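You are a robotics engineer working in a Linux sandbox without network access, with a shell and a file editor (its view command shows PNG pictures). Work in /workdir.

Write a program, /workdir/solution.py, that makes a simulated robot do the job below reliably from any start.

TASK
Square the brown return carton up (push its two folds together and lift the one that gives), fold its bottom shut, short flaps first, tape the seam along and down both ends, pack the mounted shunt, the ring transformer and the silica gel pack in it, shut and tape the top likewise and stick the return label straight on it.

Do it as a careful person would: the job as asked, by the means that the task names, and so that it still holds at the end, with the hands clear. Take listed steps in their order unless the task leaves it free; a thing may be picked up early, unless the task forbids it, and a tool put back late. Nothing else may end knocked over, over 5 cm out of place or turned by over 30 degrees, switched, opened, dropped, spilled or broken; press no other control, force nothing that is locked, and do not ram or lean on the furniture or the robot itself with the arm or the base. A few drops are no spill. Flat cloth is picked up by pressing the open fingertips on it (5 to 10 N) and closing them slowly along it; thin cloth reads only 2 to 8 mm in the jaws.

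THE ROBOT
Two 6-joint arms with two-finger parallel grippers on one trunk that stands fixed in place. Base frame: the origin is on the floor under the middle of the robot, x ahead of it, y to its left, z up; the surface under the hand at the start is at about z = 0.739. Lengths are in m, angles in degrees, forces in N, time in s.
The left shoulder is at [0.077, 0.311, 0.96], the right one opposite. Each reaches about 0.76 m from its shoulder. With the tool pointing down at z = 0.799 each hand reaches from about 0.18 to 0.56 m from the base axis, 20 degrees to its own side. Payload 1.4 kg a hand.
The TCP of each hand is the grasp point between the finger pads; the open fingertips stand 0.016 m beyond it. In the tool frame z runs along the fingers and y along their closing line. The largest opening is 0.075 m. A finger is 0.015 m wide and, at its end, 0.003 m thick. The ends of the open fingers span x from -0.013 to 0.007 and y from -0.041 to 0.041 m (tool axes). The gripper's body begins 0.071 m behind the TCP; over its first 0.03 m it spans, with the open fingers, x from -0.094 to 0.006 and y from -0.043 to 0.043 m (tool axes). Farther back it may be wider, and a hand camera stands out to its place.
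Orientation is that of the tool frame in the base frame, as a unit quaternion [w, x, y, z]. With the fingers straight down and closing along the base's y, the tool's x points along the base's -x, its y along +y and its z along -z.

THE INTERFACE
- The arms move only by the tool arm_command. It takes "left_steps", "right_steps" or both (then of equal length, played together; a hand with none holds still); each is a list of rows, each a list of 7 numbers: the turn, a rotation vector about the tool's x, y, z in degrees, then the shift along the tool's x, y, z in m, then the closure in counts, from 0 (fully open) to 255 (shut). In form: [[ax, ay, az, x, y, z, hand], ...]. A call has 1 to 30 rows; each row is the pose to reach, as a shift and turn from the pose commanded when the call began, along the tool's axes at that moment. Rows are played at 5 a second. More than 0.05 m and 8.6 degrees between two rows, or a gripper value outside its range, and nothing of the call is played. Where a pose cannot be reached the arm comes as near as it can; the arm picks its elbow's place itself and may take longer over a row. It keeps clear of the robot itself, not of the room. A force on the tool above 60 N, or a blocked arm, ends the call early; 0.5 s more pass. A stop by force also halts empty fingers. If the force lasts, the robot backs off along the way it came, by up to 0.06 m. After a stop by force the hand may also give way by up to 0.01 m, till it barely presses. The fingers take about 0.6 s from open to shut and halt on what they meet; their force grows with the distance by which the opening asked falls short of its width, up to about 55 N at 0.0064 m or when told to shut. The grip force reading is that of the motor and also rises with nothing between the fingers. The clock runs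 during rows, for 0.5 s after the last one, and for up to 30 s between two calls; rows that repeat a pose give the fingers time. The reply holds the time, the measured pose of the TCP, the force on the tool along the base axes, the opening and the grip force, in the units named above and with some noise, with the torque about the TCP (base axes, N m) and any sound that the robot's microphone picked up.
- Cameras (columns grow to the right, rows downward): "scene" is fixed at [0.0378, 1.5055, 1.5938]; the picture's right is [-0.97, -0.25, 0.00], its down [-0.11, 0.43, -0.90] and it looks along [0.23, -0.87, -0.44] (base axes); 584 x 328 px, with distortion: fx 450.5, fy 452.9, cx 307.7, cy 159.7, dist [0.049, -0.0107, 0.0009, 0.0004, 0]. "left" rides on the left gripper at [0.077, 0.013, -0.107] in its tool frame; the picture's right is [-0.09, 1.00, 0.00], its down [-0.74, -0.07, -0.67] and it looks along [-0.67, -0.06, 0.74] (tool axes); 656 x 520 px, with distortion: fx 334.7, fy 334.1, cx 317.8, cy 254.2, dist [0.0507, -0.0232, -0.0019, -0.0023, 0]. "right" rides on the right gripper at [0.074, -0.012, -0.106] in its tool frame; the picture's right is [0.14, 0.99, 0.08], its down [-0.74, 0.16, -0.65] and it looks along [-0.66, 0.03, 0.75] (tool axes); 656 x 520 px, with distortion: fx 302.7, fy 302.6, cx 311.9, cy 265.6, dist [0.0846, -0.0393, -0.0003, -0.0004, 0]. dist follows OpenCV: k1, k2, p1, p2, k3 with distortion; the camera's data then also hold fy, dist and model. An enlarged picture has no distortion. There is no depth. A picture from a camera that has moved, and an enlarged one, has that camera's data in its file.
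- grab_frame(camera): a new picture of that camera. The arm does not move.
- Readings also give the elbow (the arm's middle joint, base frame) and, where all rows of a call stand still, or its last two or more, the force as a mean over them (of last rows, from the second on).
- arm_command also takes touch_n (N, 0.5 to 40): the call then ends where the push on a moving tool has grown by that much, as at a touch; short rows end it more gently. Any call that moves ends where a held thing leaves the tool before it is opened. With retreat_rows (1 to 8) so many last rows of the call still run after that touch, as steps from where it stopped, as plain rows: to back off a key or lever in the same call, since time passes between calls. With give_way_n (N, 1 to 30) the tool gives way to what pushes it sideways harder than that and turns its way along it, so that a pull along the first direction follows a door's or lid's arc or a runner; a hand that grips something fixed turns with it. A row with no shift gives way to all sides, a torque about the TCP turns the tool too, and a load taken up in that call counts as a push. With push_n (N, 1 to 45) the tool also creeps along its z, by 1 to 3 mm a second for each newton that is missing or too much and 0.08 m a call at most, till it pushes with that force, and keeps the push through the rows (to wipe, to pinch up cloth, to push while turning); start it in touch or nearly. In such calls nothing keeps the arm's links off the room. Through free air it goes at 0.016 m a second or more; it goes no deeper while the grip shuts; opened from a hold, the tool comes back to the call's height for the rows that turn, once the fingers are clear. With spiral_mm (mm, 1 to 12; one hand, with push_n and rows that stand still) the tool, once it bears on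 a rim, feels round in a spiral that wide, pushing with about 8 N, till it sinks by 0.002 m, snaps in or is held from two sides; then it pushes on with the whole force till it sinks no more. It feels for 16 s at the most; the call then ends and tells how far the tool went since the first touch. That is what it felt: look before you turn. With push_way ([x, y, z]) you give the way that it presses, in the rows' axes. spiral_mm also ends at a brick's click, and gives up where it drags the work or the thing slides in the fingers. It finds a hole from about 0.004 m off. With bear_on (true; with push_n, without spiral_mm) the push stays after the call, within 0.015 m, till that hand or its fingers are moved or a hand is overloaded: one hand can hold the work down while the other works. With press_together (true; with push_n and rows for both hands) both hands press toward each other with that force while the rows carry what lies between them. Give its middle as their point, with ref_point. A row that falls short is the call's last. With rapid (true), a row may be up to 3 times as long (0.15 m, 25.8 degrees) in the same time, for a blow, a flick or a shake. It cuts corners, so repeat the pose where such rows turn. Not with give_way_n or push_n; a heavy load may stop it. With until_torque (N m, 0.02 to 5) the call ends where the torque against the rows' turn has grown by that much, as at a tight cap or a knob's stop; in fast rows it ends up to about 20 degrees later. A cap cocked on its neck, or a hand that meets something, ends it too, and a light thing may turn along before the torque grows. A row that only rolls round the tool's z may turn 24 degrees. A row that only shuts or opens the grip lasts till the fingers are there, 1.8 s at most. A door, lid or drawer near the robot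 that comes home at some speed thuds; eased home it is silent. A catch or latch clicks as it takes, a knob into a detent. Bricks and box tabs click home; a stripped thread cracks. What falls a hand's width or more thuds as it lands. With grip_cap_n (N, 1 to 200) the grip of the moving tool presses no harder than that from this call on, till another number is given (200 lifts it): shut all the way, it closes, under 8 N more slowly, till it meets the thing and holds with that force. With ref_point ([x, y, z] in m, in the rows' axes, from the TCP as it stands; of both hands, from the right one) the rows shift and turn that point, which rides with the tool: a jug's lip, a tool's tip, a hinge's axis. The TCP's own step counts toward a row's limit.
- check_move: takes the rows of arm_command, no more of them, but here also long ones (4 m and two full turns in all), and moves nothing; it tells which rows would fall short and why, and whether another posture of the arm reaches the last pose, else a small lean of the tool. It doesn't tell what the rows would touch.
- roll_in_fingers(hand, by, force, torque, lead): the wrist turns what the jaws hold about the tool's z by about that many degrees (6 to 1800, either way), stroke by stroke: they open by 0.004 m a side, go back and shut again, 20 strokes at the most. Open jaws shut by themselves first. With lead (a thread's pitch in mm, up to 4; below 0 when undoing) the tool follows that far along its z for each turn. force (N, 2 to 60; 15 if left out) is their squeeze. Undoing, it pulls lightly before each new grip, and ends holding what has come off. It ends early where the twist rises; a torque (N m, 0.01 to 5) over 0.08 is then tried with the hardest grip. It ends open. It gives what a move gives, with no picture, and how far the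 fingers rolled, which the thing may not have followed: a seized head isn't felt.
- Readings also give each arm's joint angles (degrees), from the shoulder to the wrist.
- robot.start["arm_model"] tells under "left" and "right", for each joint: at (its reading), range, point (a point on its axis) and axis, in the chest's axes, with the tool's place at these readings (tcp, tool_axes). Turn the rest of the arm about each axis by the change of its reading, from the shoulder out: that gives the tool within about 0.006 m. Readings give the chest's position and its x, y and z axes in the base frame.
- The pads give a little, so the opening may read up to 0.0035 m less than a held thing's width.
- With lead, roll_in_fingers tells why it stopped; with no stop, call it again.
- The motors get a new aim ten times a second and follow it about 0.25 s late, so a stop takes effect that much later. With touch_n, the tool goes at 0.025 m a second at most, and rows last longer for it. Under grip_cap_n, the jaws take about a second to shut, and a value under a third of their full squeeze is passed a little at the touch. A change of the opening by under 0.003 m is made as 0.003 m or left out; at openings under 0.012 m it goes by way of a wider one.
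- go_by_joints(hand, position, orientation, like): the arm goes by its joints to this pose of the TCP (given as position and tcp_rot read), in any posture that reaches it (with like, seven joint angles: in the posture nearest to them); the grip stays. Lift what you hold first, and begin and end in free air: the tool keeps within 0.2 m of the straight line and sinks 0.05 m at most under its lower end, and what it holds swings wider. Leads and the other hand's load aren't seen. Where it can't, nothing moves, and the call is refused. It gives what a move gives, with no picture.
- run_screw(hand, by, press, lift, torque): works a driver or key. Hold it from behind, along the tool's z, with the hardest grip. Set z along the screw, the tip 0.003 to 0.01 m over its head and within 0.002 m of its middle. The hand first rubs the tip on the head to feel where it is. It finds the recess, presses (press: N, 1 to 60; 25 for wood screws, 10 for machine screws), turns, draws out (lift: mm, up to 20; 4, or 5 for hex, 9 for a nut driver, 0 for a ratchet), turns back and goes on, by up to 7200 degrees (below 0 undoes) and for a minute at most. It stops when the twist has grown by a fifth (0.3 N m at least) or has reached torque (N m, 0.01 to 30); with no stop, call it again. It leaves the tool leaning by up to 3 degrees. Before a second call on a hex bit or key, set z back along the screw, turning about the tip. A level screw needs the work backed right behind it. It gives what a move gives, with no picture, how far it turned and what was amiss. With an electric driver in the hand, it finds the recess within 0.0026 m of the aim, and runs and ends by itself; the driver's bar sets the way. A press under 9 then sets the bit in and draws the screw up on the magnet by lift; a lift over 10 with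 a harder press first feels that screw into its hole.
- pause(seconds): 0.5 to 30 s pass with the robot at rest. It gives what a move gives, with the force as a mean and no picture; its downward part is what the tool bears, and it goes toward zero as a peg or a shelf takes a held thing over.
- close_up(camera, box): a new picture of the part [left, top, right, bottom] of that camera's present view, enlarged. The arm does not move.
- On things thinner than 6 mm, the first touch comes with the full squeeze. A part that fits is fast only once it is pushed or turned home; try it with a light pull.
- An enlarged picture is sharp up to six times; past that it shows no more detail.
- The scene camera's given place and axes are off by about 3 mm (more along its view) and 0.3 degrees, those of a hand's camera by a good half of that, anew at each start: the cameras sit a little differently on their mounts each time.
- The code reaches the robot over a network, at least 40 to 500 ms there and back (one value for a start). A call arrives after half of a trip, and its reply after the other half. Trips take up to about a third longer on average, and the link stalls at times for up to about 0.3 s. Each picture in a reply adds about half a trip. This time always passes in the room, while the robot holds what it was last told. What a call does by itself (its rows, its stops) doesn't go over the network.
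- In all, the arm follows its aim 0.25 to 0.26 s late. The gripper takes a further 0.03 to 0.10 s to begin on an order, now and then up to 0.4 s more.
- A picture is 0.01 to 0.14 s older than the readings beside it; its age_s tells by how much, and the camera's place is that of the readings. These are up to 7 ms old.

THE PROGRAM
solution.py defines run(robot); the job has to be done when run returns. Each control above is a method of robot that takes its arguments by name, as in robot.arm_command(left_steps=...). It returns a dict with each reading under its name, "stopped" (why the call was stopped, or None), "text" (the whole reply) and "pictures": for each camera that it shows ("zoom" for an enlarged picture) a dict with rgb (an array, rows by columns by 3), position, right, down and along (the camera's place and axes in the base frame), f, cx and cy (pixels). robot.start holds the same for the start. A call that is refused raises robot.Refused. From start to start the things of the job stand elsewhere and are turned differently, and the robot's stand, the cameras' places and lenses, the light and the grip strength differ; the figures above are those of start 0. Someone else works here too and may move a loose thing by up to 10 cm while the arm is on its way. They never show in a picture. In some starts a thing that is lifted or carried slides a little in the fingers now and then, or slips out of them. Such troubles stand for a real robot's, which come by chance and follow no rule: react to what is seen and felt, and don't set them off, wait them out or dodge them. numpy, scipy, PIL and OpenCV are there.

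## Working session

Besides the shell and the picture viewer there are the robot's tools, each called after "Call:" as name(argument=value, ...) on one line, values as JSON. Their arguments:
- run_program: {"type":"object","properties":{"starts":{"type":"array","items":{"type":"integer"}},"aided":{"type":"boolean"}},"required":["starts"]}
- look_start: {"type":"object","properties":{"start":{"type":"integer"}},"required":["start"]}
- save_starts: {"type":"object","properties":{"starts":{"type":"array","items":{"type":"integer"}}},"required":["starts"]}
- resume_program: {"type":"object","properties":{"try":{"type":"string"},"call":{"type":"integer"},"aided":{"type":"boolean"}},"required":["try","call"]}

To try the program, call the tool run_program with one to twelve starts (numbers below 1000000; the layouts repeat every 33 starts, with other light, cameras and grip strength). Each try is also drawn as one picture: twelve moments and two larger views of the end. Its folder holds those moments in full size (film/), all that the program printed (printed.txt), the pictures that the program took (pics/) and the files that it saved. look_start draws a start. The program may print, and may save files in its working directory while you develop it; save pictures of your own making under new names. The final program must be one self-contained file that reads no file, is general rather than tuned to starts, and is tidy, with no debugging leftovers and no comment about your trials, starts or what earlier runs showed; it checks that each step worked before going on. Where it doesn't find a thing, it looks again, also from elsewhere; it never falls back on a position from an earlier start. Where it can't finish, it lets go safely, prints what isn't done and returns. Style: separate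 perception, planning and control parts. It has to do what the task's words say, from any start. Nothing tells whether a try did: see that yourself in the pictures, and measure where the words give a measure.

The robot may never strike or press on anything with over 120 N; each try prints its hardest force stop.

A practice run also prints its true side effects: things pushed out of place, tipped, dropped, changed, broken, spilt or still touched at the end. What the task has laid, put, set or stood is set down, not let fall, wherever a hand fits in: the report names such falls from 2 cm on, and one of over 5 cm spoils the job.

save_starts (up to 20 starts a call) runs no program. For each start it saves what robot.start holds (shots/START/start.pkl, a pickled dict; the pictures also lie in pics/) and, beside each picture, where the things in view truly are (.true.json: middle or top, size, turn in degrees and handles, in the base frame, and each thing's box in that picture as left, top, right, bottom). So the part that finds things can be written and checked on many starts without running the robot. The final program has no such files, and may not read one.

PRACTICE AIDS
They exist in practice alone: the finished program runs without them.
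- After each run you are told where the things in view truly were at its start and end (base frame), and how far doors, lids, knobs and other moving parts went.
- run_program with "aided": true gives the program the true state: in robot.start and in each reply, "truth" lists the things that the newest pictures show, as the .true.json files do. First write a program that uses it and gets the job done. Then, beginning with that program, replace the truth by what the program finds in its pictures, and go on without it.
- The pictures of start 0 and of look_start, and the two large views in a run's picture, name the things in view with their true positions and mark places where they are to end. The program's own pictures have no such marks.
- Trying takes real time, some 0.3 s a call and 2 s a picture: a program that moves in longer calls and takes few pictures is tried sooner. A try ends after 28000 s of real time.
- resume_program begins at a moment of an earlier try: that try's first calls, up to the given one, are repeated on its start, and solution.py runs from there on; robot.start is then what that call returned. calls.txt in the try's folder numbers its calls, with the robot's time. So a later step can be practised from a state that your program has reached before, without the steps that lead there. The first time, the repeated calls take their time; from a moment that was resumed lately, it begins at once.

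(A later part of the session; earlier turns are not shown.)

```bash
cd /workdir && cat src/g_*.py src/h_*.py
```

```text
# ======================================================================== control: soft arms in true coordinates

JOINT_BIAS = np.array([0, .1, .14, 0, 0, 0])
OPEN, SHUT = 0, 255


def friction_band(q):
    """Degrees by which each joint trails its command; friction grows with the weight that a joint bears."""
    reach = 0.26 * (sind(q[1]) + cosd(q[1] + q[2] - 104)) + 0.1 * sind(q[1] + q[2] + q[3])
    return np.array([.34, .55 + 1.4 * abs(reach), .74, .5 + .7 * abs(sind(q[1] + q[2] + q[3])), .68, .6])


def closure(opening):
    return int(np.clip(round(255 * (1 - opening / FULL_OPENING)), 0, 255))


class Step:
    """A tool pose to reach, with the closure and the force that the tool is to exert there (None: as before)."""

    def __init__(self, pose, grip=None, force=None):
        self.pose, self.grip, self.force = pose, grip, force


class Arm:
    """One arm's state: its readings, the pose it was told, and the true pose and force that this aims at."""

    def __init__(self, hand, model, reply):
        self.hand, self.model, self.q, self.drag = hand, model, None, np.zeros(6)
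        self.read(reply)
        self.told, self.aim, self.grip = read_pose(reply, hand), self.q, closure(self.opening)
        self.force, self.spring = np.zeros(3), np.zeros(6)
        self.bearing, self.adrift, self.idle, self.squeeze = False, True, True, 200
        self.carry()

    def carry(self, balls=np.zeros((0, 4)), weight=0.0, middle=np.zeros(3), point=np.zeros(3)):
        """Note what the hand holds: its shape, weight and middle, and the point that it works with (tool frame)."""
        self.load_balls, self.weight, self.middle, self.point = balls, weight, middle, point

    def halt(self, told):
        """A stop of either arm takes the tension out of both."""
        self.told, self.aim, self.force, self.spring, self.adrift = told, self.q, np.zeros(3), np.zeros(6), True

    def read(self, reply):
        pose = read_pose(reply, self.hand)
        before, self.q = self.q, inverse(self.hand, pose.p, pose.R)
        if before is not None:
            self.drag = np.where(np.abs(self.q - before) > 0.3, np.sign(self.q - before), self.drag)
        self.opening, self.felt = reply[self.hand + '_grip_width'], np.array(reply[self.hand + '_force'])

    @property
    def pose(self):
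        return self.model.tool(self.q)

    @property
    def goal(self):
        return self.model.tool(self.aim)

    def told_joints(self):
        return inverse(self.hand, self.told.p, self.told.R)

    def tool_balls(self):
        return np.vstack([gripper_balls(self.opening), self.load_balls])

    def balls(self):
        centres, radii = arm_balls(self.model, self.q[None], self.tool_balls())
        return centres[0], radii

    def twist(self, q, force, point):
        """How far the joints' springs are wound up by a force at a point of the tool."""
        p, R, points, axes = self.model.chain(q)
        torque = (np.cross((p + R @ point)[..., None, :] - points, force[..., None, :]) * axes).sum(-1)
        return np.degrees(torque / JOINT_STIFFNESS)

    def exerted(self):
        """The force that the joints' springs put on the working point."""
        per_newton = self.twist(np.tile(self.q, (3, 1)), np.eye(3), self.point).T
        wound = self.told_joints() - self.q + JOINT_BIAS - self.twist(self.q, self.weight * Z, self.middle)
        band = friction_band(self.q)
        return np.linalg.lstsq(per_newton / band[:, None], wound / band - self.drag, rcond=None)[0]

    def sample(self, steps, counts):
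        """Joint angles, closures and forces of the rows that lead through these steps."""
        poses, grips, forces, pose, grip, force = [], [], [], self.goal, self.grip, self.force
        for step, count in zip(steps, counts):
            grip = grip if step.grip is None else step.grip
            new_force = force if step.force is None else np.asarray(step.force, float)
            for share in np.arange(1, count + 1) / count:
                poses.append(pose.towards(step.pose, share))
                grips.append(grip)
                forces.append(force + share * (new_force - force))
            pose, force = step.pose, new_force
        q = self.model.joints(poses)
        if np.any((q < JOINT_LOW) | (q > JOINT_HIGH)):
            raise Failure('a pose is out of the %s arm\'s reach' % self.hand)
        return q, grips, np.array(forces)

    def lead(self, q, forces):
        """Joint angles to ask for, so that the arm gets to q against its friction and exerts these forces."""
        springs = self.twist(q, forces, self.point) + self.twist(q, self.weight * Z, self.middle)
        at = self.aim if self.bearing else self.q
        slack = np.clip(self.told_joints() - self.spring - at + JOINT_BIAS, -friction_band(at), friction_band(at))
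        asked = []
        for target in q:
            moves = np.abs(target - at) > 0.12
            slack = np.where(moves, friction_band(target) * np.sign(target - at), 0.75 * slack)
            at = np.where(moves, target, at)
            asked.append(at + slack - JOINT_BIAS)
        return np.clip(asked + springs, JOINT_LOW + 0.3, JOINT_HIGH - 0.3), springs


class Control:
    """Moves the arms and takes pictures."""

    def __init__(self, robot):
        self.robot, self.calibration = robot, Calibration(robot.start)
        self.arms = {h: Arm(h, self.calibration.arms[h], robot.start) for h in HANDS}
        self.hues, self.sounds = {}, ''

    def __getitem__(self, hand):
        return self.arms[hand]

    def _take(self, reply):
        for arm in self.arms.values():
            arm.read(reply)
        self.sounds += str(reply.get('heard', ''))
        return reply

    def _rows(self, asked, grips):
        """Tool poses for these joint angles, with more rows put in where a step would be too long."""
        rows, last = {h: [] for h in asked}, {h: self[h].told for h in asked}
        poses = {h: [Pose(p, R) for p, R in zip(*forward(h, q)[:2])] for h, q in asked.items()}
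        for k in range(len(next(iter(asked.values())))):
            parts = 1 + int(max(max(norm(poses[h][k].p - last[h].p) / 0.048, last[h].angle_to(poses[h][k]) / 8.3)
                                for h in asked))
            for h in asked:
                rows[h] += [(last[h].towards(poses[h][k], (j + 1) / parts), grips[h][k], k) for j in range(parts)]
                last[h] = poses[h][k]
        return rows

    def _play(self, plans, hold=1, **options):
        """Play rows of (joint angles, closures, forces) for one or both hands. Tells whether they ran to the end."""
        asked, springs, grips = {}, {}, {}
        for h, (q, grip, force) in plans.items():
            asked[h], springs[h] = self[h].lead(q, force)
            grips[h] = grip
        rows = {h: r + r[-1:] * hold for h, r in self._rows(asked, grips).items()}
        for first in range(0, len(next(iter(rows.values()))), 30):
            part = {h: r[first:first + 30] for h, r in rows.items()}
            steps = {h + '_steps': [[*map(float, turn_vector(self[h].told.R.T @ pose.R)),
                                     *map(float, self[h].told.local(pose.p)), int(grip)] for pose, grip, _ in r]
                     for h, r in part.items()}
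            before = {h: read_pose_of(arm) for h, arm in self.arms.items()}
            reply = self._take(self.robot.arm_command(**steps, **options))
            for h, r in part.items():
                arm = self[h]
                pose, arm.grip, k = self._stop_place(arm, r, reply) if reply['stopped'] else r[-1]
                arm.told, arm.aim, arm.force, arm.spring = pose, plans[h][0][k], plans[h][2][k], springs[h][k]
                arm.adrift |= 'out of reach' in reply['text']
            if reply['stopped']:
                for h, arm in self.arms.items():
                    arm.halt(arm.told if h in part else before[h])
                if 'touch_n' in options:
                    return False
                raise Failure('a move was stopped: ' + reply['stopped'])
        return True

    @staticmethod
    def _stop_place(arm, rows, reply):
        """After a stop the robot keeps the point of the rows' line that is nearest to where the tool is."""
        found = re.search(r'row (\d+)', reply['stopped'])
        played = rows[:int(found.group(1))] if found else rows
        if 'the measured one' in reply['stopped']:
            return (read_pose(reply, arm.hand), *played[-1][1:])
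        at, options = read_pose(reply, arm.hand).p, []
        for before, (pose, grip, k) in zip([arm.told] + [row[0] for row in played], played):
            line = pose.p - before.p
            share = np.clip((at - before.p) @ line / (line @ line + 1e-12), 0, 1)
            options.append((before.towards(pose, share), grip, k))
        return min(options[::-1], key=lambda option: norm(option[0].p - at))

    def move(self, ways, pace=0.015, hold=1, **options):
        """Move in straight lines, `pace` metres a row. `ways` gives each hand equally many poses or steps."""
        ways = {h: [s if isinstance(s, Step) else Step(s) for s in way] for h, way in ways.items()}
        counts = []
        for h, way in ways.items():
            poses = [self[h].goal] + [s.pose for s in way]
            forces = list(itertools.accumulate([s.force for s in way], lambda a, b: a if b is None else b,
                                               initial=self[h].force))
            counts.append([max(norm(b.p - a.p) / pace, a.angle_to(b) / min(6, 300 * pace), norm(np.subtract(g, f)) / 2, 1)
                           for a, b, f, g in zip(poses, poses[1:], forces, forces[1:])])
        counts = np.ceil(np.max(counts, 0) - 1e-6).astype(int)
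        return self._play({h: self[h].sample(way, counts) for h, way in ways.items()}, hold, **options)

    def go(self, hand, *way, **options):
        return self.move({hand: way}, **options)

    def settle(self, hand, pose=None, within=0.0015, tries=3):
        """Go to a pose in free air and correct what is left."""
        pose = pose or self[hand].goal
        for _ in range(tries):
            if norm(self[hand].pose.p - pose.p) < within and norm(self[hand].goal.p - pose.p) < within:
                break
            self.go(hand, pose, pace=0.006)

    def touch(self, hand, way, distance, force=3.0):
        """Move along a direction until the tool meets something. Tells whether it did."""
        start = self[hand].goal
        self.go(hand, start + 0.005 * way, pace=0.003, hold=0)
        return not self.go(hand, start + distance * way, pace=0.004, hold=0, touch_n=force)

    def follow(self, hand, way):
        """Go along a way given by joint angles."""
        rows = []
        for a, b in zip(way, way[1:]):
            line = forward(hand, np.linspace(a, b, 9))
            length = norm(np.diff(line[0], axis=0)).sum()
            count = int(max(length / 0.036, norm(b - a) / 7.5)) + 1
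            rows += list(np.linspace(a, b, count + 1)[1:])
        before = rows[-2] if len(rows) > 1 else way[0]
        rows[-1:] = [before + share * (rows[-1] - before) for share in (0.55, 0.87, 1)]
        arm = self[hand]
        arm.bearing = False
        self._play({hand: (np.array(rows), [arm.grip] * len(rows), np.tile(arm.force, (len(rows), 1)))})
        if arm.adrift:
            self.anchor(hand)

    def anchor(self, hand):
        """Make the commanded pose exactly known again, in free air."""
        arm = self[hand]
        x, y, z, w = (float(c) for c in Rotation.from_matrix(arm.told.R).as_quat())
        self._take(self.robot.go_by_joints(hand=hand, position=[float(c) for c in arm.told.p], orientation=[w, x, y, z]))
        arm.adrift = False

    def grip(self, hand, value, squeeze=200):
        """Set the closure, and the most newtons that the fingers may press with. Gives their opening."""
        arm = self[hand]
        if (value, squeeze) != (arm.grip, arm.squeeze):
            options = {} if squeeze == arm.squeeze else {'grip_cap_n': squeeze}
            arm.grip, arm.squeeze = value, squeeze
            self._take(self.robot.arm_command(**{hand + '_steps': [[0.0] * 6 + [int(value)]] * 3}, **options))
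        return arm.opening

    def pause(self, seconds=0.5):
        self._take(self.robot.pause(seconds=seconds))

    def look(self, camera, box=None):
        """A new picture, or an enlarged part of one, with the robot's own parts marked as hidden."""
        if box is None:
            picture = self.robot.grab_frame(camera=camera)['pictures'][camera]
        else:
            picture = self.robot.close_up(camera=camera, box=[int(c) for c in box])['pictures']['zoom']
        return self.view(camera, picture, box is not None)

    def view(self, camera, picture, enlarged=False):
        joints, given = None, camera_pose(picture)
        if camera == 'scene':
            pose = self.calibration.camera(camera) * self.calibration.scene_given.inverse() * given
        else:
            arm = self[camera]
            tool = read_pose_of(arm) if enlarged else given * arm.model.mount.inverse()
            joints = inverse(camera, tool.p, tool.R)
            pose = self.calibration.camera(camera, joints) * (tool * arm.model.mount).inverse() * given
        view = View(camera, picture, pose, joints)
        for hand, arm in self.arms.items():
            if hand == camera:
                for hull in gripper_hulls(arm.opening):
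                    view.hide(arm.model.tool(joints)(hull))
            else:
                view.hide_balls(*arm.balls())
        view.balance(*self.hues.get(camera, ()))
        return view


def read_pose_of(arm):
    return Pose(*forward(arm.hand, arm.q)[:2])


# ======================================================================== control: getting about and looking round

UNSEEN = (Boxes.between([.2, -1, 0], [1.2, 1, .8]) + Boxes.between([.68, -1, 0], [1.2, 1, 1.03])
          + Boxes.between([.15, -1, 0], [1.2, -.5, 2]))


class Workcell:
    """The robot, with what it knows of the things around it."""

    def __init__(self, robot):
        self.bot, self.things, self.carton, self.packed = Control(robot), {}, None, {}
        self.table, self.fixed = 0.74, UNSEEN
        self.desk = self.half_width = self.spot = self.lying_spot = None

    def lay_out(self, desk, half_width, leaflet):
        """Note the table, what stands beside and on it, and the spots where the carton is worked on."""
        self.desk, self.half_width = desk, half_width
        sides = Boxes.between([-.2, -2, -1], [1, -half_width - .01, 2]) + Boxes.between([.3, half_width, -1], [1, 2, 2])
        self.fixed = sides.at(desk) + LEAFLET.at(leaflet)
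        edge = desk.p @ desk.R[:, 0] / desk.R[0, 0]
        self.spot, self.lying_spot = (np.array([x + max(0, edge - 0.33), 0, self.table]) for x in (0.43, 0.47))

    def table_box(self):
        return Boxes.between([-1, -2, 0], [2, 2, self.table])

    def off_table(self):
        return (Boxes.between([-1, -2, -1], [0, 2, 1]) + Boxes.between([-1, self.half_width, -1], [1, 2, 1])).at(self.desk)

    def contents(self):
        return sum(self.packed.values(), Boxes()).at(self.carton.pose)

    def room(self, *ignore):
        parts = {name: thing.boxes() for name, thing in self.things.items() if thing.grip is None}
        parts.update(table=self.table_box(), carton=self.carton.panels if self.carton else Boxes())
        return sum((boxes for name, boxes in parts.items() if name not in ignore), self.fixed)

    def space(self, hand, *ignore, alone=False):
        arm = self.bot[hand]
        return Space(arm.model, arm.tool_balls(), self.room(*ignore), None if alone else self.bot[OTHER[hand]].balls())

    def travel(self, hand, pose, *ignore):
        """Take the tool to a pose by a free way. The other arm makes room if it is idle."""
        arm, other = self.bot[hand], self.bot[OTHER[hand]]
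        goal = arm.model.joints([pose])[0]
        if joint_margin(goal) < -6:
            raise Failure('a pose is out of the %s arm\'s reach' % hand)
        arm.idle = False
        line = arm_balls(arm.model, np.linspace(arm.q, goal, 12)[2:], arm.tool_balls())
        if other.idle and ball_gaps(line, other.balls()).min() < 0.06:
            self.rest(other.hand)
        self.bot.follow(hand, self.space(hand, *ignore).find_way(arm.q, goal))

    def rest(self, *hands):
        for hand in hands:
            pose = Pose([0.25, 0.37 * SIDE[hand], 1.04], DOWN)
            if norm(self.bot[hand].goal.p - pose.p) > 0.01:
                self.travel(hand, pose)
            self.bot[hand].idle = True

    def outlooks(self, hand, target, distances, lowest, tilts):
        """Joint angles at which this hand's camera has a free view of a point, its lines of sight and their tilts."""
        model, other = self.bot[hand].model, self.bot[OTHER[hand]]
        limits = np.transpose([(0, 360), (lowest, 90), distances, (0, 360), tilts])
        around, up, far, spin, tilt = np.random.default_rng(1).uniform(*limits, (5000, 5)).T
        toward = rot(Z, around) @ rot(Y, -up)
        lines = far[:, None] * toward[..., 0]
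        q = model.joints(Pose(target + lines, toward @ frame(-X, x=Y) @ rot(Z, spin) @ rot(X, -tilt)) * model.mount.inverse())
        good = np.flatnonzero(joint_margin(q) > 6)
        good = good[self.space(hand, alone=other.idle).clearance(q[good]) > 0.04]
        if self.carton and norm((target - self.carton.middle)[:2]) > 0.15:
            good = good[self.carton.panels.distance(target + np.linspace(0.2 * lines[good], lines[good], 12)).min(0) > 0.04]
        if not len(good):
            raise Failure('the %s camera cannot get a view' % hand)
        return q[good], lines[good], tilt[good]

    def watch(self, hand, target, distance, way=Z):
        """A picture of a point, taken as nearly as is handy from this distance and direction."""
        arm = self.bot[hand]
        q, lines, tilt = self.outlooks(hand, target, (0.85 * distance, 1.3 * distance), 25, (14, 25))
        fitness = unit(lines) @ unit(way) - np.abs(norm(lines) - distance) + tilt / 150 - norm(q - arm.q) / 1500
        self.travel(hand, arm.model.tool(q[fitness.argmax()]))
        arm.idle = True
        return self.bot.look(hand)

    def find_flat(self):
        """Look for the flat carton, from one side after the other."""
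        near = np.array([0.45, 0.03, self.table])
        for hand, way in itertools.product(HANDS, (Z, Z - 0.5 * X, Z + 0.5 * Y)):
            self.rest(OTHER[hand])
            view = self.watch(hand, near, 0.47, way)
            pose = find_flat_carton(view, self.table, near)
            if pose is not None:
                self.carton = Carton(pose)
                return
            card = view.on_plane(np.argwhere(view.card * view.free > 0.8)[::9, ::-1], self.table)
            card = card[norm(card - near) < 0.35]
            near = np.median(card, 0) if len(card) > 200 else near
        raise Failure('the carton was not found')

    def calibrate(self, count=7):
        """Find the arms' and cameras' errors from pictures of the flat carton in many postures. Gives those pictures."""
        calibration, views = self.bot.calibration, []
        calibration.sightings = []
        for hand in HANDS:
            self.rest(OTHER[hand])
            q = self.outlooks(hand, self.carton.middle, (0.3, 0.4), 35, (12, 18))[0]
            chosen, good = [int(np.argmin(norm(q - self.bot[hand].q)))], 0
            while len(chosen) < count:
                chosen.append(int(np.argmax(norm((q[:, None] - q[chosen]) * [2, 1.5, 1.5, 1, 1, .6]).min(1))))
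            while chosen:
                k = chosen.pop(np.argmin(norm(q[chosen] - self.bot[hand].q)))
                self.travel(hand, self.bot[hand].model.tool(q[k]))
                views.append(self.bot.look(hand))
                spread, reaches = ([.008] * 3 + [2] * 3, (35, 10, 4)) if good else ([.015] * 3 + [4] * 3, (60, 15, 4))
                if calibration.sight(views[-1], self.carton.pose, spread, reaches):
                    pose, misfit = calibration.solve(self.carton.pose)
                    self.carton, good = Carton(pose), good + 1
                    self.bot.hues.setdefault(hand, (views[-1].grey, views[-1].tint))
            if good < count - 2 or misfit.max() > 8:
                raise Failure('the pictures of the flat carton disagree')
        self.table = self.carton.pose.p[2] - CARD / 2
        for view in views:
            view.pose = calibration.camera(view.camera, view.joints)
        return views

    def survey(self):
        """Find the carton, the robot's own errors, the table and all loose things."""
        for hand in HANDS:
            self.bot.anchor(hand)
            self.bot.grip(hand, SHUT)
        self.things, self.carton = {}, None
        self.find_flat()
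        views = self.calibrate()
        for hand in ('right', 'left'):
            views += [self.watch(hand, self.carton.middle * [0, 1, 1] + [x, y * SIDE[hand], 0], 0.42)
                      for x, y in ((0.58, 0.3), (0.46, 0.45))]
            self.rest(hand)
        desk, half_width = find_table(views, np.array([*self.carton.middle[:2], self.table]))
        self.lay_out(desk, half_width, find_leaflet(views, desk))
        for name in (GUN, LABEL) + GOODS:
            self.things[name] = self.search(name, views)

    def search(self, name, views=()):
        """Find a thing on its side of the table, with more pictures from elsewhere as long as it doesn't show."""
        hand, views = BUILDS[name].hand, list(views)
        middle, taken = self.desk([0.25, 0.33 * SIDE[hand], 0]), self.room(name, 'table')
        for x, y in ((0, 0), (0.1, -0.15), (0.1, 0.12), (-0.1, 0.12), (-0.1, -0.15)):
            sighting = find_thing(name, views, self.table, middle, 0.36, taken)
            near = sighting.pose.p if sighting else middle + [x, y * SIDE[hand], 0]
            views.append(self.watch(hand, near, 0.3))
            sighting = find_thing(name, views[-1:], self.table, near, 0.03 if sighting else 0.25, taken)
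            if sighting:
                return Thing(name, sighting.pose, sighting.scale)
        raise Failure('the %s was not found' % name)

    def see(self, thing):
        """Find a thing anew."""
        view = self.watch(thing.hand, thing.pose.p, 0.32)
        sighting = find_thing(thing.name, [view], self.table, thing.pose.p, 0.14, self.room(thing.name, 'table'))
        thing.pose = (sighting or self.search(thing.name)).pose

    def glance(self, thing):
        """Tell from where the hand is whether a thing still lies in its place, and note that more exactly."""
        sighting = confirm_thing(thing, self.bot.look(thing.hand))
        if sighting is None or norm(sighting.pose.p - thing.pose.p) > 0.02 or sighting.pose.angle_to(thing.pose) > 15:
            return False
        thing.pose = sighting.pose
        return True

    def carton_view(self, hand):
        target = np.array([*self.carton.middle[:2], self.carton.panels.corners()[..., 2].max() - 0.05])
        return self.watch(hand, target, 0.42, [-0.25, 0.65 * SIDE[hand], 0.72])

    def see_carton(self, *others, **spreads):
        """Fit the carton's state to new pictures, and give those. It may also have slid, or be in one of some other states."""
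        views = [self.carton_view(hand) for hand in HANDS]
        carton, fit = fit_carton(views, self.carton, **spreads)
        if fit.share < 0.65:
            guesses = [search_carton(views, guess, 0.12, range(-45, 46, 9)) for guess in (self.carton, *others)]
            carton, fit = max([(carton, fit)] + [fit_carton(views, g, **spreads) for g in guesses], key=lambda f: f[1].share)
        if fit.share < 0.45:
            raise Failure('the carton was not found')
        self.carton = carton
        return views

    def check_carton(self, hand):
        """Make sure from where a hand is that the carton is still in its place."""
        carton, fit = fit_carton([self.bot.look(hand)], self.carton, 0.008, 2.0, 3.0)
        if fit.count > 30 and (fit.share < 0.35 or norm(carton.middle - self.carton.middle) > 0.015):
            raise Failure('the carton has moved')
```

```bash
cd /workdir && cat src/i_*.py src/j_*.py
```

```text
# ======================================================================== control: handling loose things


def load(arm, thing):
    """Note that a hand holds a thing."""
    balls, grip = thing.balls(), thing.grip
    middle = grip.local(balls[:, :3].mean(0))
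    arm.carry(np.column_stack([grip.local(balls[:, :3]), balls[:, 3]]), thing.build.weight, middle,
              grip.local(ROLLER) if thing.name == GUN else middle)


def check_hold(cell, thing):
    arm = cell.bot[thing.hand]
    if not 0.7 * thing.width() < arm.opening < thing.width() + 0.012:
        thing.grip = None
        arm.carry()
        raise Failure('the %s is not in the hand' % thing.name)


def pick(cell, thing, grips, k):
    """Take a thing from the table. Tells whether it still lay where it was expected."""
    bot, hand = cell.bot, thing.hand
    bot.grip(hand, closure(grips.opening))
    cell.travel(hand, thing.pose * grips.taken[k] + 0.07 * Z)
    if not cell.glance(thing):
        cell.see(thing)
        return False
    pose = thing.pose * grips.taken[k]
    bot.go(hand, pose + 0.04 * Z, pose, pace=0.01)
    bot.settle(hand)
    bot.grip(hand, SHUT, thing.build.squeeze)
    check_hold(cell, thing)
    thing.grip = grips.held[k]
    load(bot[hand], thing)
    bot.go(hand, pose + 0.07 * Z, pace=0.01)
    check_hold(cell, thing)
    return True


def set_down(cell, thing, pose, way_out, gap):
    """Lower what a hand holds till it rests, open by a gap and draw back."""
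    bot, hand = cell.bot, thing.hand
    check_hold(cell, thing)
    bot.go(hand, pose + 0.003 * Z, pace=0.008)
    bot[hand].carry()
    bot.go(hand, pose)
    bot.grip(hand, closure(bot[hand].opening + gap))
    thing.pose, thing.grip = pose * thing.grip.inverse(), None
    bot.go(hand, *way_out)


def put(cell, thing, place):
    pose = place * thing.grip
    cell.travel(thing.hand, pose + 0.06 * Z)
    set_down(cell, thing, pose, [pose + 0.07 * Z], 0.025)


def slide(cell, hand, way, force):
    cell.bot.grip(hand, SHUT)
    cell.travel(hand, way[0])
    cell.bot.go(hand, way[1], Step(way[1], force=-force * Z), way[2], Step(way[2], force=0 * Z), way[3], pace=0.008)
    return way[2].p - way[1].p


def pull(cell, thing, force=3.0):
    thing.pose = thing.pose + slide(cell, thing.hand, plan_pull(cell, thing, force), force)
    cell.see(thing)


def make_ready(cell, thing, grips, wanted, zone=Boxes()):
    """Bring a thing to lie outside a zone and so that one of the wanted grips can take it. Gives that grip."""
    for _ in range(6):
        now = grip_scores(cell, thing, grips)
        if np.isfinite((now + wanted).max()) and not in_zone(thing, zone):
            return (now + wanted).argmax()
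        if np.isfinite(now.max()):
            k, place = plan_parking(cell, thing, grips, now, wanted, zone)
            if pick(cell, thing, grips, k):
                put(cell, thing, place)
        else:
            pull(cell, thing)
    raise Failure('the %s cannot be brought within reach' % thing.name)


def fetch(cell, thing, grips, wanted):
    """Take a thing with one of the wanted grips, and give that."""
    for _ in range(3):
        k = make_ready(cell, thing, grips, wanted)
        if pick(cell, thing, grips, k):
            return k
    raise Failure('the %s does not stay in its place' % thing.name)


def clear_zone(cell, zone):
    """Move the goods and the gun out of a zone."""
    for thing in sorted(cell.things.values(), key=lambda t: norm(t.pose.p - arm_base(t.hand))):
        if thing.name != LABEL and in_zone(thing, zone):
            grips = Grips(thing)
            make_ready(cell, thing, grips, upright_scores(grips), zone)


def let_go(cell):
    """Put down what the hands hold, stop pressing and draw both hands back."""
    bot = cell.bot
    for hand, arm in bot.arms.items():
        held = [thing for thing in cell.things.values() if thing.hand == hand and thing.grip is not None]
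        if not arm.idle:
            arm.bearing, arm.aim = False, arm.q
            bot.go(hand, Step(arm.pose, force=0 * Z))
            if not held:
                arm.carry()
                bot.grip(hand, min(arm.grip, closure(0.03)))
            bot.go(hand, plan_retreat(cell, hand))
        for thing in held:
            put(cell, thing, plan_putting(cell, thing))
        arm.idle = True


# ======================================================================== control: working on the carton

CARTON_WEIGHT = 1.3


def approach(cell, hand, pose, opening):
    """Bring a hand to the carton with its fingers this far apart."""
    cell.bot.grip(hand, closure(opening))
    cell.travel(hand, pose)
    cell.check_carton(hand)


def drag_flat(cell, target, force=5.0):
    bot, carton = cell.bot, cell.carton
    turn = wrap(heading(target.pose.R[:, 0]) - heading(carton.pose.R[:, 0]))
    share = min(1, 50 / max(abs(turn), 1))
    place = carton.middle + share * (target.middle - carton.middle)
    ways = plan_drag(cell, place, share * turn, force)
    for hand, way in ways.items():
        approach(cell, hand, way[0], 0)
    bot.move({hand: [way[1], Step(way[1], force=-force * Z), *way[2:6], Step(way[5], force=0 * Z), way[6]]
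              for hand, way in ways.items()}, pace=0.008)
    cell.carton = carton.moved(carton.slide(place, share * turn))
    cell.see_carton()


def lay_flat_ready(cell):
    """Make room, and slide the flat carton to where both hands can square it."""
    target = plan_flat_place(cell)
    for _ in range(5):
        clear_zone(cell, flat_zone(cell.carton, target) + work_zone(cell))
        near = norm(cell.carton.middle - target.middle) < 0.025 and cell.carton.pose.angle_to(target.pose) < 10
        if near and squaring_margin(cell, cell.carton) > 4:
            return
        drag_flat(cell, target)
    raise Failure('the flat carton does not slide into place')


def open_walls(cell):
    """The left fingertip stops the carton while the right one pushes the far fold toward it and lifts it."""
    bot, carton = cell.bot, cell.carton
    stop, lifter = plan_squaring(carton)
    inward = carton.pose.R[:, 1]
    for hand, pose, opening in (('right', lifter, FULL_OPENING), ('left', stop, 0)):
        bot[hand].carry()
        approach(cell, hand, pose + 0.04 * Z, opening)
    bot.go('left', stop, pace=0.006)
    bot.settle('left')
    bot.go('left', stop + 0.014 * inward, pace=0.003)
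    bot.touch('left', unit(0.4 * inward - Z), 0.03)
    bot['left'].bearing = True
    bot.go('left', Step(bot['left'].pose, force=-8 * Z))
    bot.go('right', lifter, pace=0.006)
    bot.settle('right')
    bot.go('right', *fold_arc(carton, lifter, range(2, 21, 3)), pace=0.004, hold=0)
    bot.go('right', *fold_arc(carton, lifter, range(23, 141, 3)), pace=0.009, hold=12)
    bot.go('right', *fold_arc(carton, lifter, range(137, 66, -4)), pace=0.012)
    bot.go('left', Step(bot['left'].goal, force=0 * Z))
    bot['left'].bearing = False
    bot.move({'left': [bot['left'].goal - 0.04 * inward + 0.03 * Z], 'right': [bot['right'].goal + 0.02 * (Z + carton.pose.R[:, 0])]})
    cell.carton = Carton(carton.pose, 85)
    cell.see_carton(carton, Carton(carton.pose, 30), Carton(carton.pose, 60))


def square_up(cell):
    if cell.carton.opening < 20:
        lay_flat_ready(cell)
        open_walls(cell)
    if cell.carton.opening < 65:
        raise Failure('the carton did not open')


def pinch(cell, hand, way, opening):
    """Take a flap between the fingers."""
    approach(cell, hand, way[0], opening)
    cell.bot.go(hand, way[1], pace=0.009)
    if cell.bot.grip(hand, SHUT) < 0.0012:
        raise Failure('the fingers missed the flap')


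def carry_by_flap(cell, hand, way, motion, weight):
    """Pinch a flap, take the carton along a way and let go."""
    bot, arm, before = cell.bot, cell.bot[hand], cell.carton
    cell.rest(OTHER[hand])
    pinch(cell, hand, way, 0.042)
    arm.carry(weight=weight, middle=way[1].local(before.middle))
    bot.go(hand, *way[2:-2], pace=0.012)
    bot.go(hand, way[-2], pace=0.006)
    arm.carry()
    bot.go(hand, way[-2])
    bot.grip(hand, closure(0.032))
    bot.go(hand, way[-1])
    cell.carton = before.moved(motion)
    cell.see_carton(before)


def tip_over(cell, force=5.0):
    bot, before = cell.bot, cell.carton
    plans, left, motion = plan_tip_over(cell, force)
    for hand, (way, pad) in plans.items():
        bot[hand].carry(point=pad)
        approach(cell, hand, way[0], FULL_OPENING)
    for hand, (way, _) in plans.items():
        bot.settle(hand, way[1] + 0.005 * SIDE[hand] * left)
    for stages, share, pace in (([1], 0, .01), ([1], 1, .01), ([2], 1, .008), ([3, 4, 5, 6], 1, .012), ([7], 1, .006), ([7, 8], 0, .015)):
        bot.move({hand: [Step(way[k], force=-SIDE[hand] * share * force * left + 0.5 * Z * (1 < k < 5)) for k in stages]
                  for hand, (way, _) in plans.items()}, pace=pace)
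    cell.carton = before.moved(motion).resting(cell.table)
    cell.see_carton(before)


def set_up(cell, end, yaw):
    """Stand the carton on the work spot, with this end up and its seam at this heading."""
    place = cell.spot + 0.02 * X * (yaw == ASLANT)
    for _ in range(5):
        carton = cell.carton
        for arm in cell.bot.arms.values():
            arm.carry()
        if carton.upper_end is None:
            carry_by_flap(cell, *plan_stand_up(cell, end, (yaw, yaw - 10, yaw + 15, yaw + 30, yaw + 45, yaw + 60)), CARTON_WEIGHT)
        elif carton.upper_end != end:
            tip_over(cell)
        elif norm((carton.middle - place)[:2]) > 0.027 or abs(wrap(heading(carton.pose.R[:, 0]) - yaw, 180)) > 6:
            lifted = not cell.packed
            carry_by_flap(cell, *plan_turn(cell, place, yaw, 0.018 * lifted), CARTON_WEIGHT * lifted)
        else:
            return
    raise Failure('the carton does not stand where it should')


def bend(cell, pushes, force, holder=None, limit=16.0):
    """Fold flaps with as much force as they turn out to need, crease them and let them come back."""
    bot = cell.bot
    for hand, push in pushes.items():
        bot[hand].carry(point=TIP)
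        approach(cell, hand, push.step(push.first, gap=0.03).pose, push.opening)
    if holder:
        held_at, held_goal = bot[holder].pose, bot[holder].goal
        bot[holder].carry(point=held_at.local(pushes[OTHER[holder]].hinge + 0.04 * Z))

    def go(rows):
        ways = {hand: [pushes[hand].step(*row) for row in rows[hand]] for hand in pushes}
        if holder:
            ways[holder] = [Step(held_goal, force=-step.force * [1, 1, 0]) for step in ways[OTHER[holder]]]
        bot.move(ways, pace=0.008)

    forces, aims = dict.fromkeys(pushes, force), {hand: push.first + 15 for hand, push in pushes.items()}
    go({hand: [(push.first,), (aims[hand], 0.8 * force, push.first + 5)] for hand, push in pushes.items()})
    for _ in range(20):
        drift = (bot[holder].pose.p - held_at.p) * [1, 1, 0] if holder else 0
        angles, radii = zip(*(push.read(bot[hand], drift) for hand, push in pushes.items()))
        if all(a > p.last - 7 for a, p in zip(angles, pushes.values())) or min(radii) < 0.025 or min(forces.values()) >= limit:
            break
        rows = {}
        for (hand, push), angle in zip(pushes.items(), angles):
            forces[hand] = float(np.clip(forces[hand] + 0.13 * (aims[hand] - angle), 2, limit))
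            aims[hand] = min(angle + 17, push.last)
            midway = (angle + aims[hand]) / 2
            rows[hand] = [(midway, forces[hand], angle), (aims[hand], forces[hand], midway)]
        go(rows)
    bot.pause(2.5)
    go({hand: [(a, share * forces[hand], a) for a, share in zip(np.linspace(1, 0.55, 6) * aims[hand], (.7, .5, .35, .2, 0, 0))]
        for hand in pushes})
    bot.move({hand: [bot[hand].goal + 0.03 * Z] for hand in pushes})


def fold_short_flaps(cell, end):
    """One hand holds the near long flap while the other folds; first the flap whose push squares the walls."""
    for _ in range(4):
        set_up(cell, end, ACROSS)
        carton = cell.carton
        first = (carton.side(-X, (0, 2)) + (1 if carton.opening < 90 else 3)) % 4
        sides = [side for side in (first, 4 - first) if carton.upper_flaps()[side] < 70]
        if not sides:
            return
        hand, push, way = plan_short_flap(cell, sides[0])
        pinch(cell, OTHER[hand], way, 0.04)
        bend(cell, {hand: push}, 4.5, OTHER[hand])
        cell.bot[OTHER[hand]].carry()
        cell.bot.grip(OTHER[hand], closure(0.035))
        cell.bot.go(OTHER[hand], way[0])
        cell.carton = Carton(carton.pose, 88, carton.folded(sides[:1], 88).flaps)
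        cell.see_carton(carton, carton.folded(sides[:1], 45))
    raise Failure('the short flaps do not stay folded')


def fold_long_flaps(cell, end):
    if cell.carton.upper_flaps()[::2].max() < 25:
        set_up(cell, end, ASLANT)
    before = cell.carton
    bend(cell, plan_long_flaps(cell), 5.0)
    cell.carton = before.folded([0, 2], 52)
    cell.see_carton(before, before.folded([0], 52), before.folded([2], 52))
    if cell.carton.upper_flaps()[::2].min() < 38:
        raise Failure('the long flaps do not stay folded')


def hold_shut(cell, force=15.0):
    bot = cell.bot
    opening = np.clip(WIDTH + 0.03 - 2 * FLAP * sind(cell.carton.upper_flaps()[::2].min()), 0.06, FULL_OPENING)
    bot['left'].carry(point=TIP)
    way = plan_hold(cell, opening, force)
    approach(cell, 'left', way[0], opening)
    bot.settle('left')
    for pose, share in ((way[1], 0.3), (way[2], 0.7), (way[2], 1)):
        bot.go('left', Step(pose, force=-share * force * Z), pace=0.006)
    if bot['left'].pose.p[2] > way[2].p[2] + 0.015:
        raise Failure('the flaps do not go down')
    cell.carton = cell.carton.folded(range(4), 90)


class Taping:
    """Guides the gun's roller in the seam's frame, while the left hand holds against its push."""

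    def __init__(self, cell, gun):
        self.cell, self.bot, self.gun = cell, cell.bot, gun
        self.seam, self.offset, self.force = seam_of(cell.carton), np.zeros(3), 0.0

    def roll(self, x, z, tilt, way=np.zeros(3), tries=3):
        """Go to a place, pressing one way; with more than one try, correct what is left across that way."""
        arm, left, free = self.bot['right'], self.bot['left'], way == 0
        force = self.force * self.seam.R @ way
        for _ in range(tries):
            ways = {'right': [Step(self.seam * (gun_at(x, z, tilt) + self.offset * free) * self.gun.grip, force=force)]}
            if norm((left.force + force)[:2]) > 0.1:
                ways['left'] = [Step(left.goal, force=left.force * Z - force * [1, 1, 0])]
            self.bot.move(ways, pace=0.005)
            error = ([x, 0, z] - self.seam.local(arm.pose(arm.point))) * free
            if norm(error) < 0.004 or tries == 1:
                break
            self.offset = np.clip(self.offset + 0.7 * error, -0.02, 0.02)
        check_hold(self.cell, self.gun)

    def press(self, x, z, tilt, way):
        """Press harder and harder till the tape is heard to come off the roll."""
        self.bot.sounds = ''
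        for self.force in (5.0, 6.5, 8.0):
            self.roll(x, z, tilt, way, 1)
            if 'rip' in self.bot.sounds:
                break
        self.force += 1

    def round_edge(self, *places):
        """The roller eases off and goes round an edge in the air."""
        self.roll(*places[0], tries=1)
        self.offset = np.zeros(3)
        for place in places[1:]:
            self.roll(*place, tries=3 if place is places[-1] else 1)

    def up_the_wall(self):
        self.cell.travel('right', self.seam * gun_at(-.155, -.05, 0) * self.gun.grip)
        self.roll(-.133, -TAPE_DOWN, 0)
        self.press(-.125, -TAPE_DOWN, 0, X)
        self.roll(-.125, -.014, 0, X)
        self.round_edge((-.126, -.014, 0), (-.132, .018, 0), (-.1, .016, 0))
        self.press(-.1, .011, 0, -Z)
        self.roll(-.04, .011, 0, -Z, 1)

    def along_the_seam(self):
        self.roll(.06, .011, 20, -Z)
        self.roll(.098, .011, 20, -Z)

    def down_the_wall(self):
        self.round_edge((.098, .012, 20), (.11, .022, FAR_TILT), (.136, .018, FAR_TILT), (.132, -.016, FAR_TILT))
        self.press(.125, -.016, FAR_TILT, -X)
        self.roll(.125, -TAPE_DOWN, FAR_TILT, -X)

    def cut(self):
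        self.bot.sounds = ''
        for tilt in (45, 39, 33, 28, 23):
            self.roll(.125, -TAPE_DOWN, tilt, -X, 1)
            if 'snap' in self.bot.sounds:
                break
        self.roll(.125, -TAPE_DOWN, 36, tries=1)
        self.roll(.15, -.05, 40, tries=1)


def lift_off(cell, hand, shift):
    cell.bot.go(hand, Step(cell.bot[hand].goal, force=0 * Z), cell.bot[hand].goal + shift)


def steady(cell, pose, force=13.0):
    """The left fingertip holds the carton down."""
    cell.travel('left', pose + 0.04 * Z)
    cell.bot.go('left', pose + 0.005 * Z)
    cell.bot.settle('left')
    cell.bot.go('left', Step(pose, force=-3 * Z), Step(pose, force=-force * Z))


def is_taped(cell, views):
    seam, along = seam_of(cell.carton), np.linspace(-1, 1, 12)
    views = views + [cell.watch('right', seam([-.11, 0, -.02]), 0.3, seam.R @ [-.7, .4, .6])]
    stretches = [vectors(0.1 * along, 0, 0.001)] + [vectors(s * (LENGTH / 2 + CARD), 0, 0.012 * along - 0.024) for s in (-1, 1)]
    shares = [taped_share(views, cell.carton, seam(points + 0.012 * Y)) for points in stretches]
    return cell.carton.upper_flaps()[::2].min() > 80 and all(share is None or share > 0.7 for share in shares)


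def tape_seam(cell):
    bot, gun, before = cell.bot, cell.things[GUN], cell.carton
    grips = Grips(gun)
    fetch(cell, gun, grips, taping_scores(grips))
    hold_shut(cell)
    taping = Taping(cell, gun)
    steadying = plan_steady(cell, taping.seam, gun.grip, 13.0)
    taping.up_the_wall()
    lift_off(cell, 'left', taping.seam.R @ [0.04, 0, 0.04])
    bot.grip('left', SHUT)
    cell.rest('left')
    taping.along_the_seam()
    steady(cell, steadying)
    taping.down_the_wall()
    taping.cut()
    lift_off(cell, 'left', 0.04 * Z)
    cell.rest('left')
    put(cell, gun, plan_putting(cell, gun))
    if not is_taped(cell, cell.see_carton(before)):
        raise Failure('the tape does not cover the seam')
```

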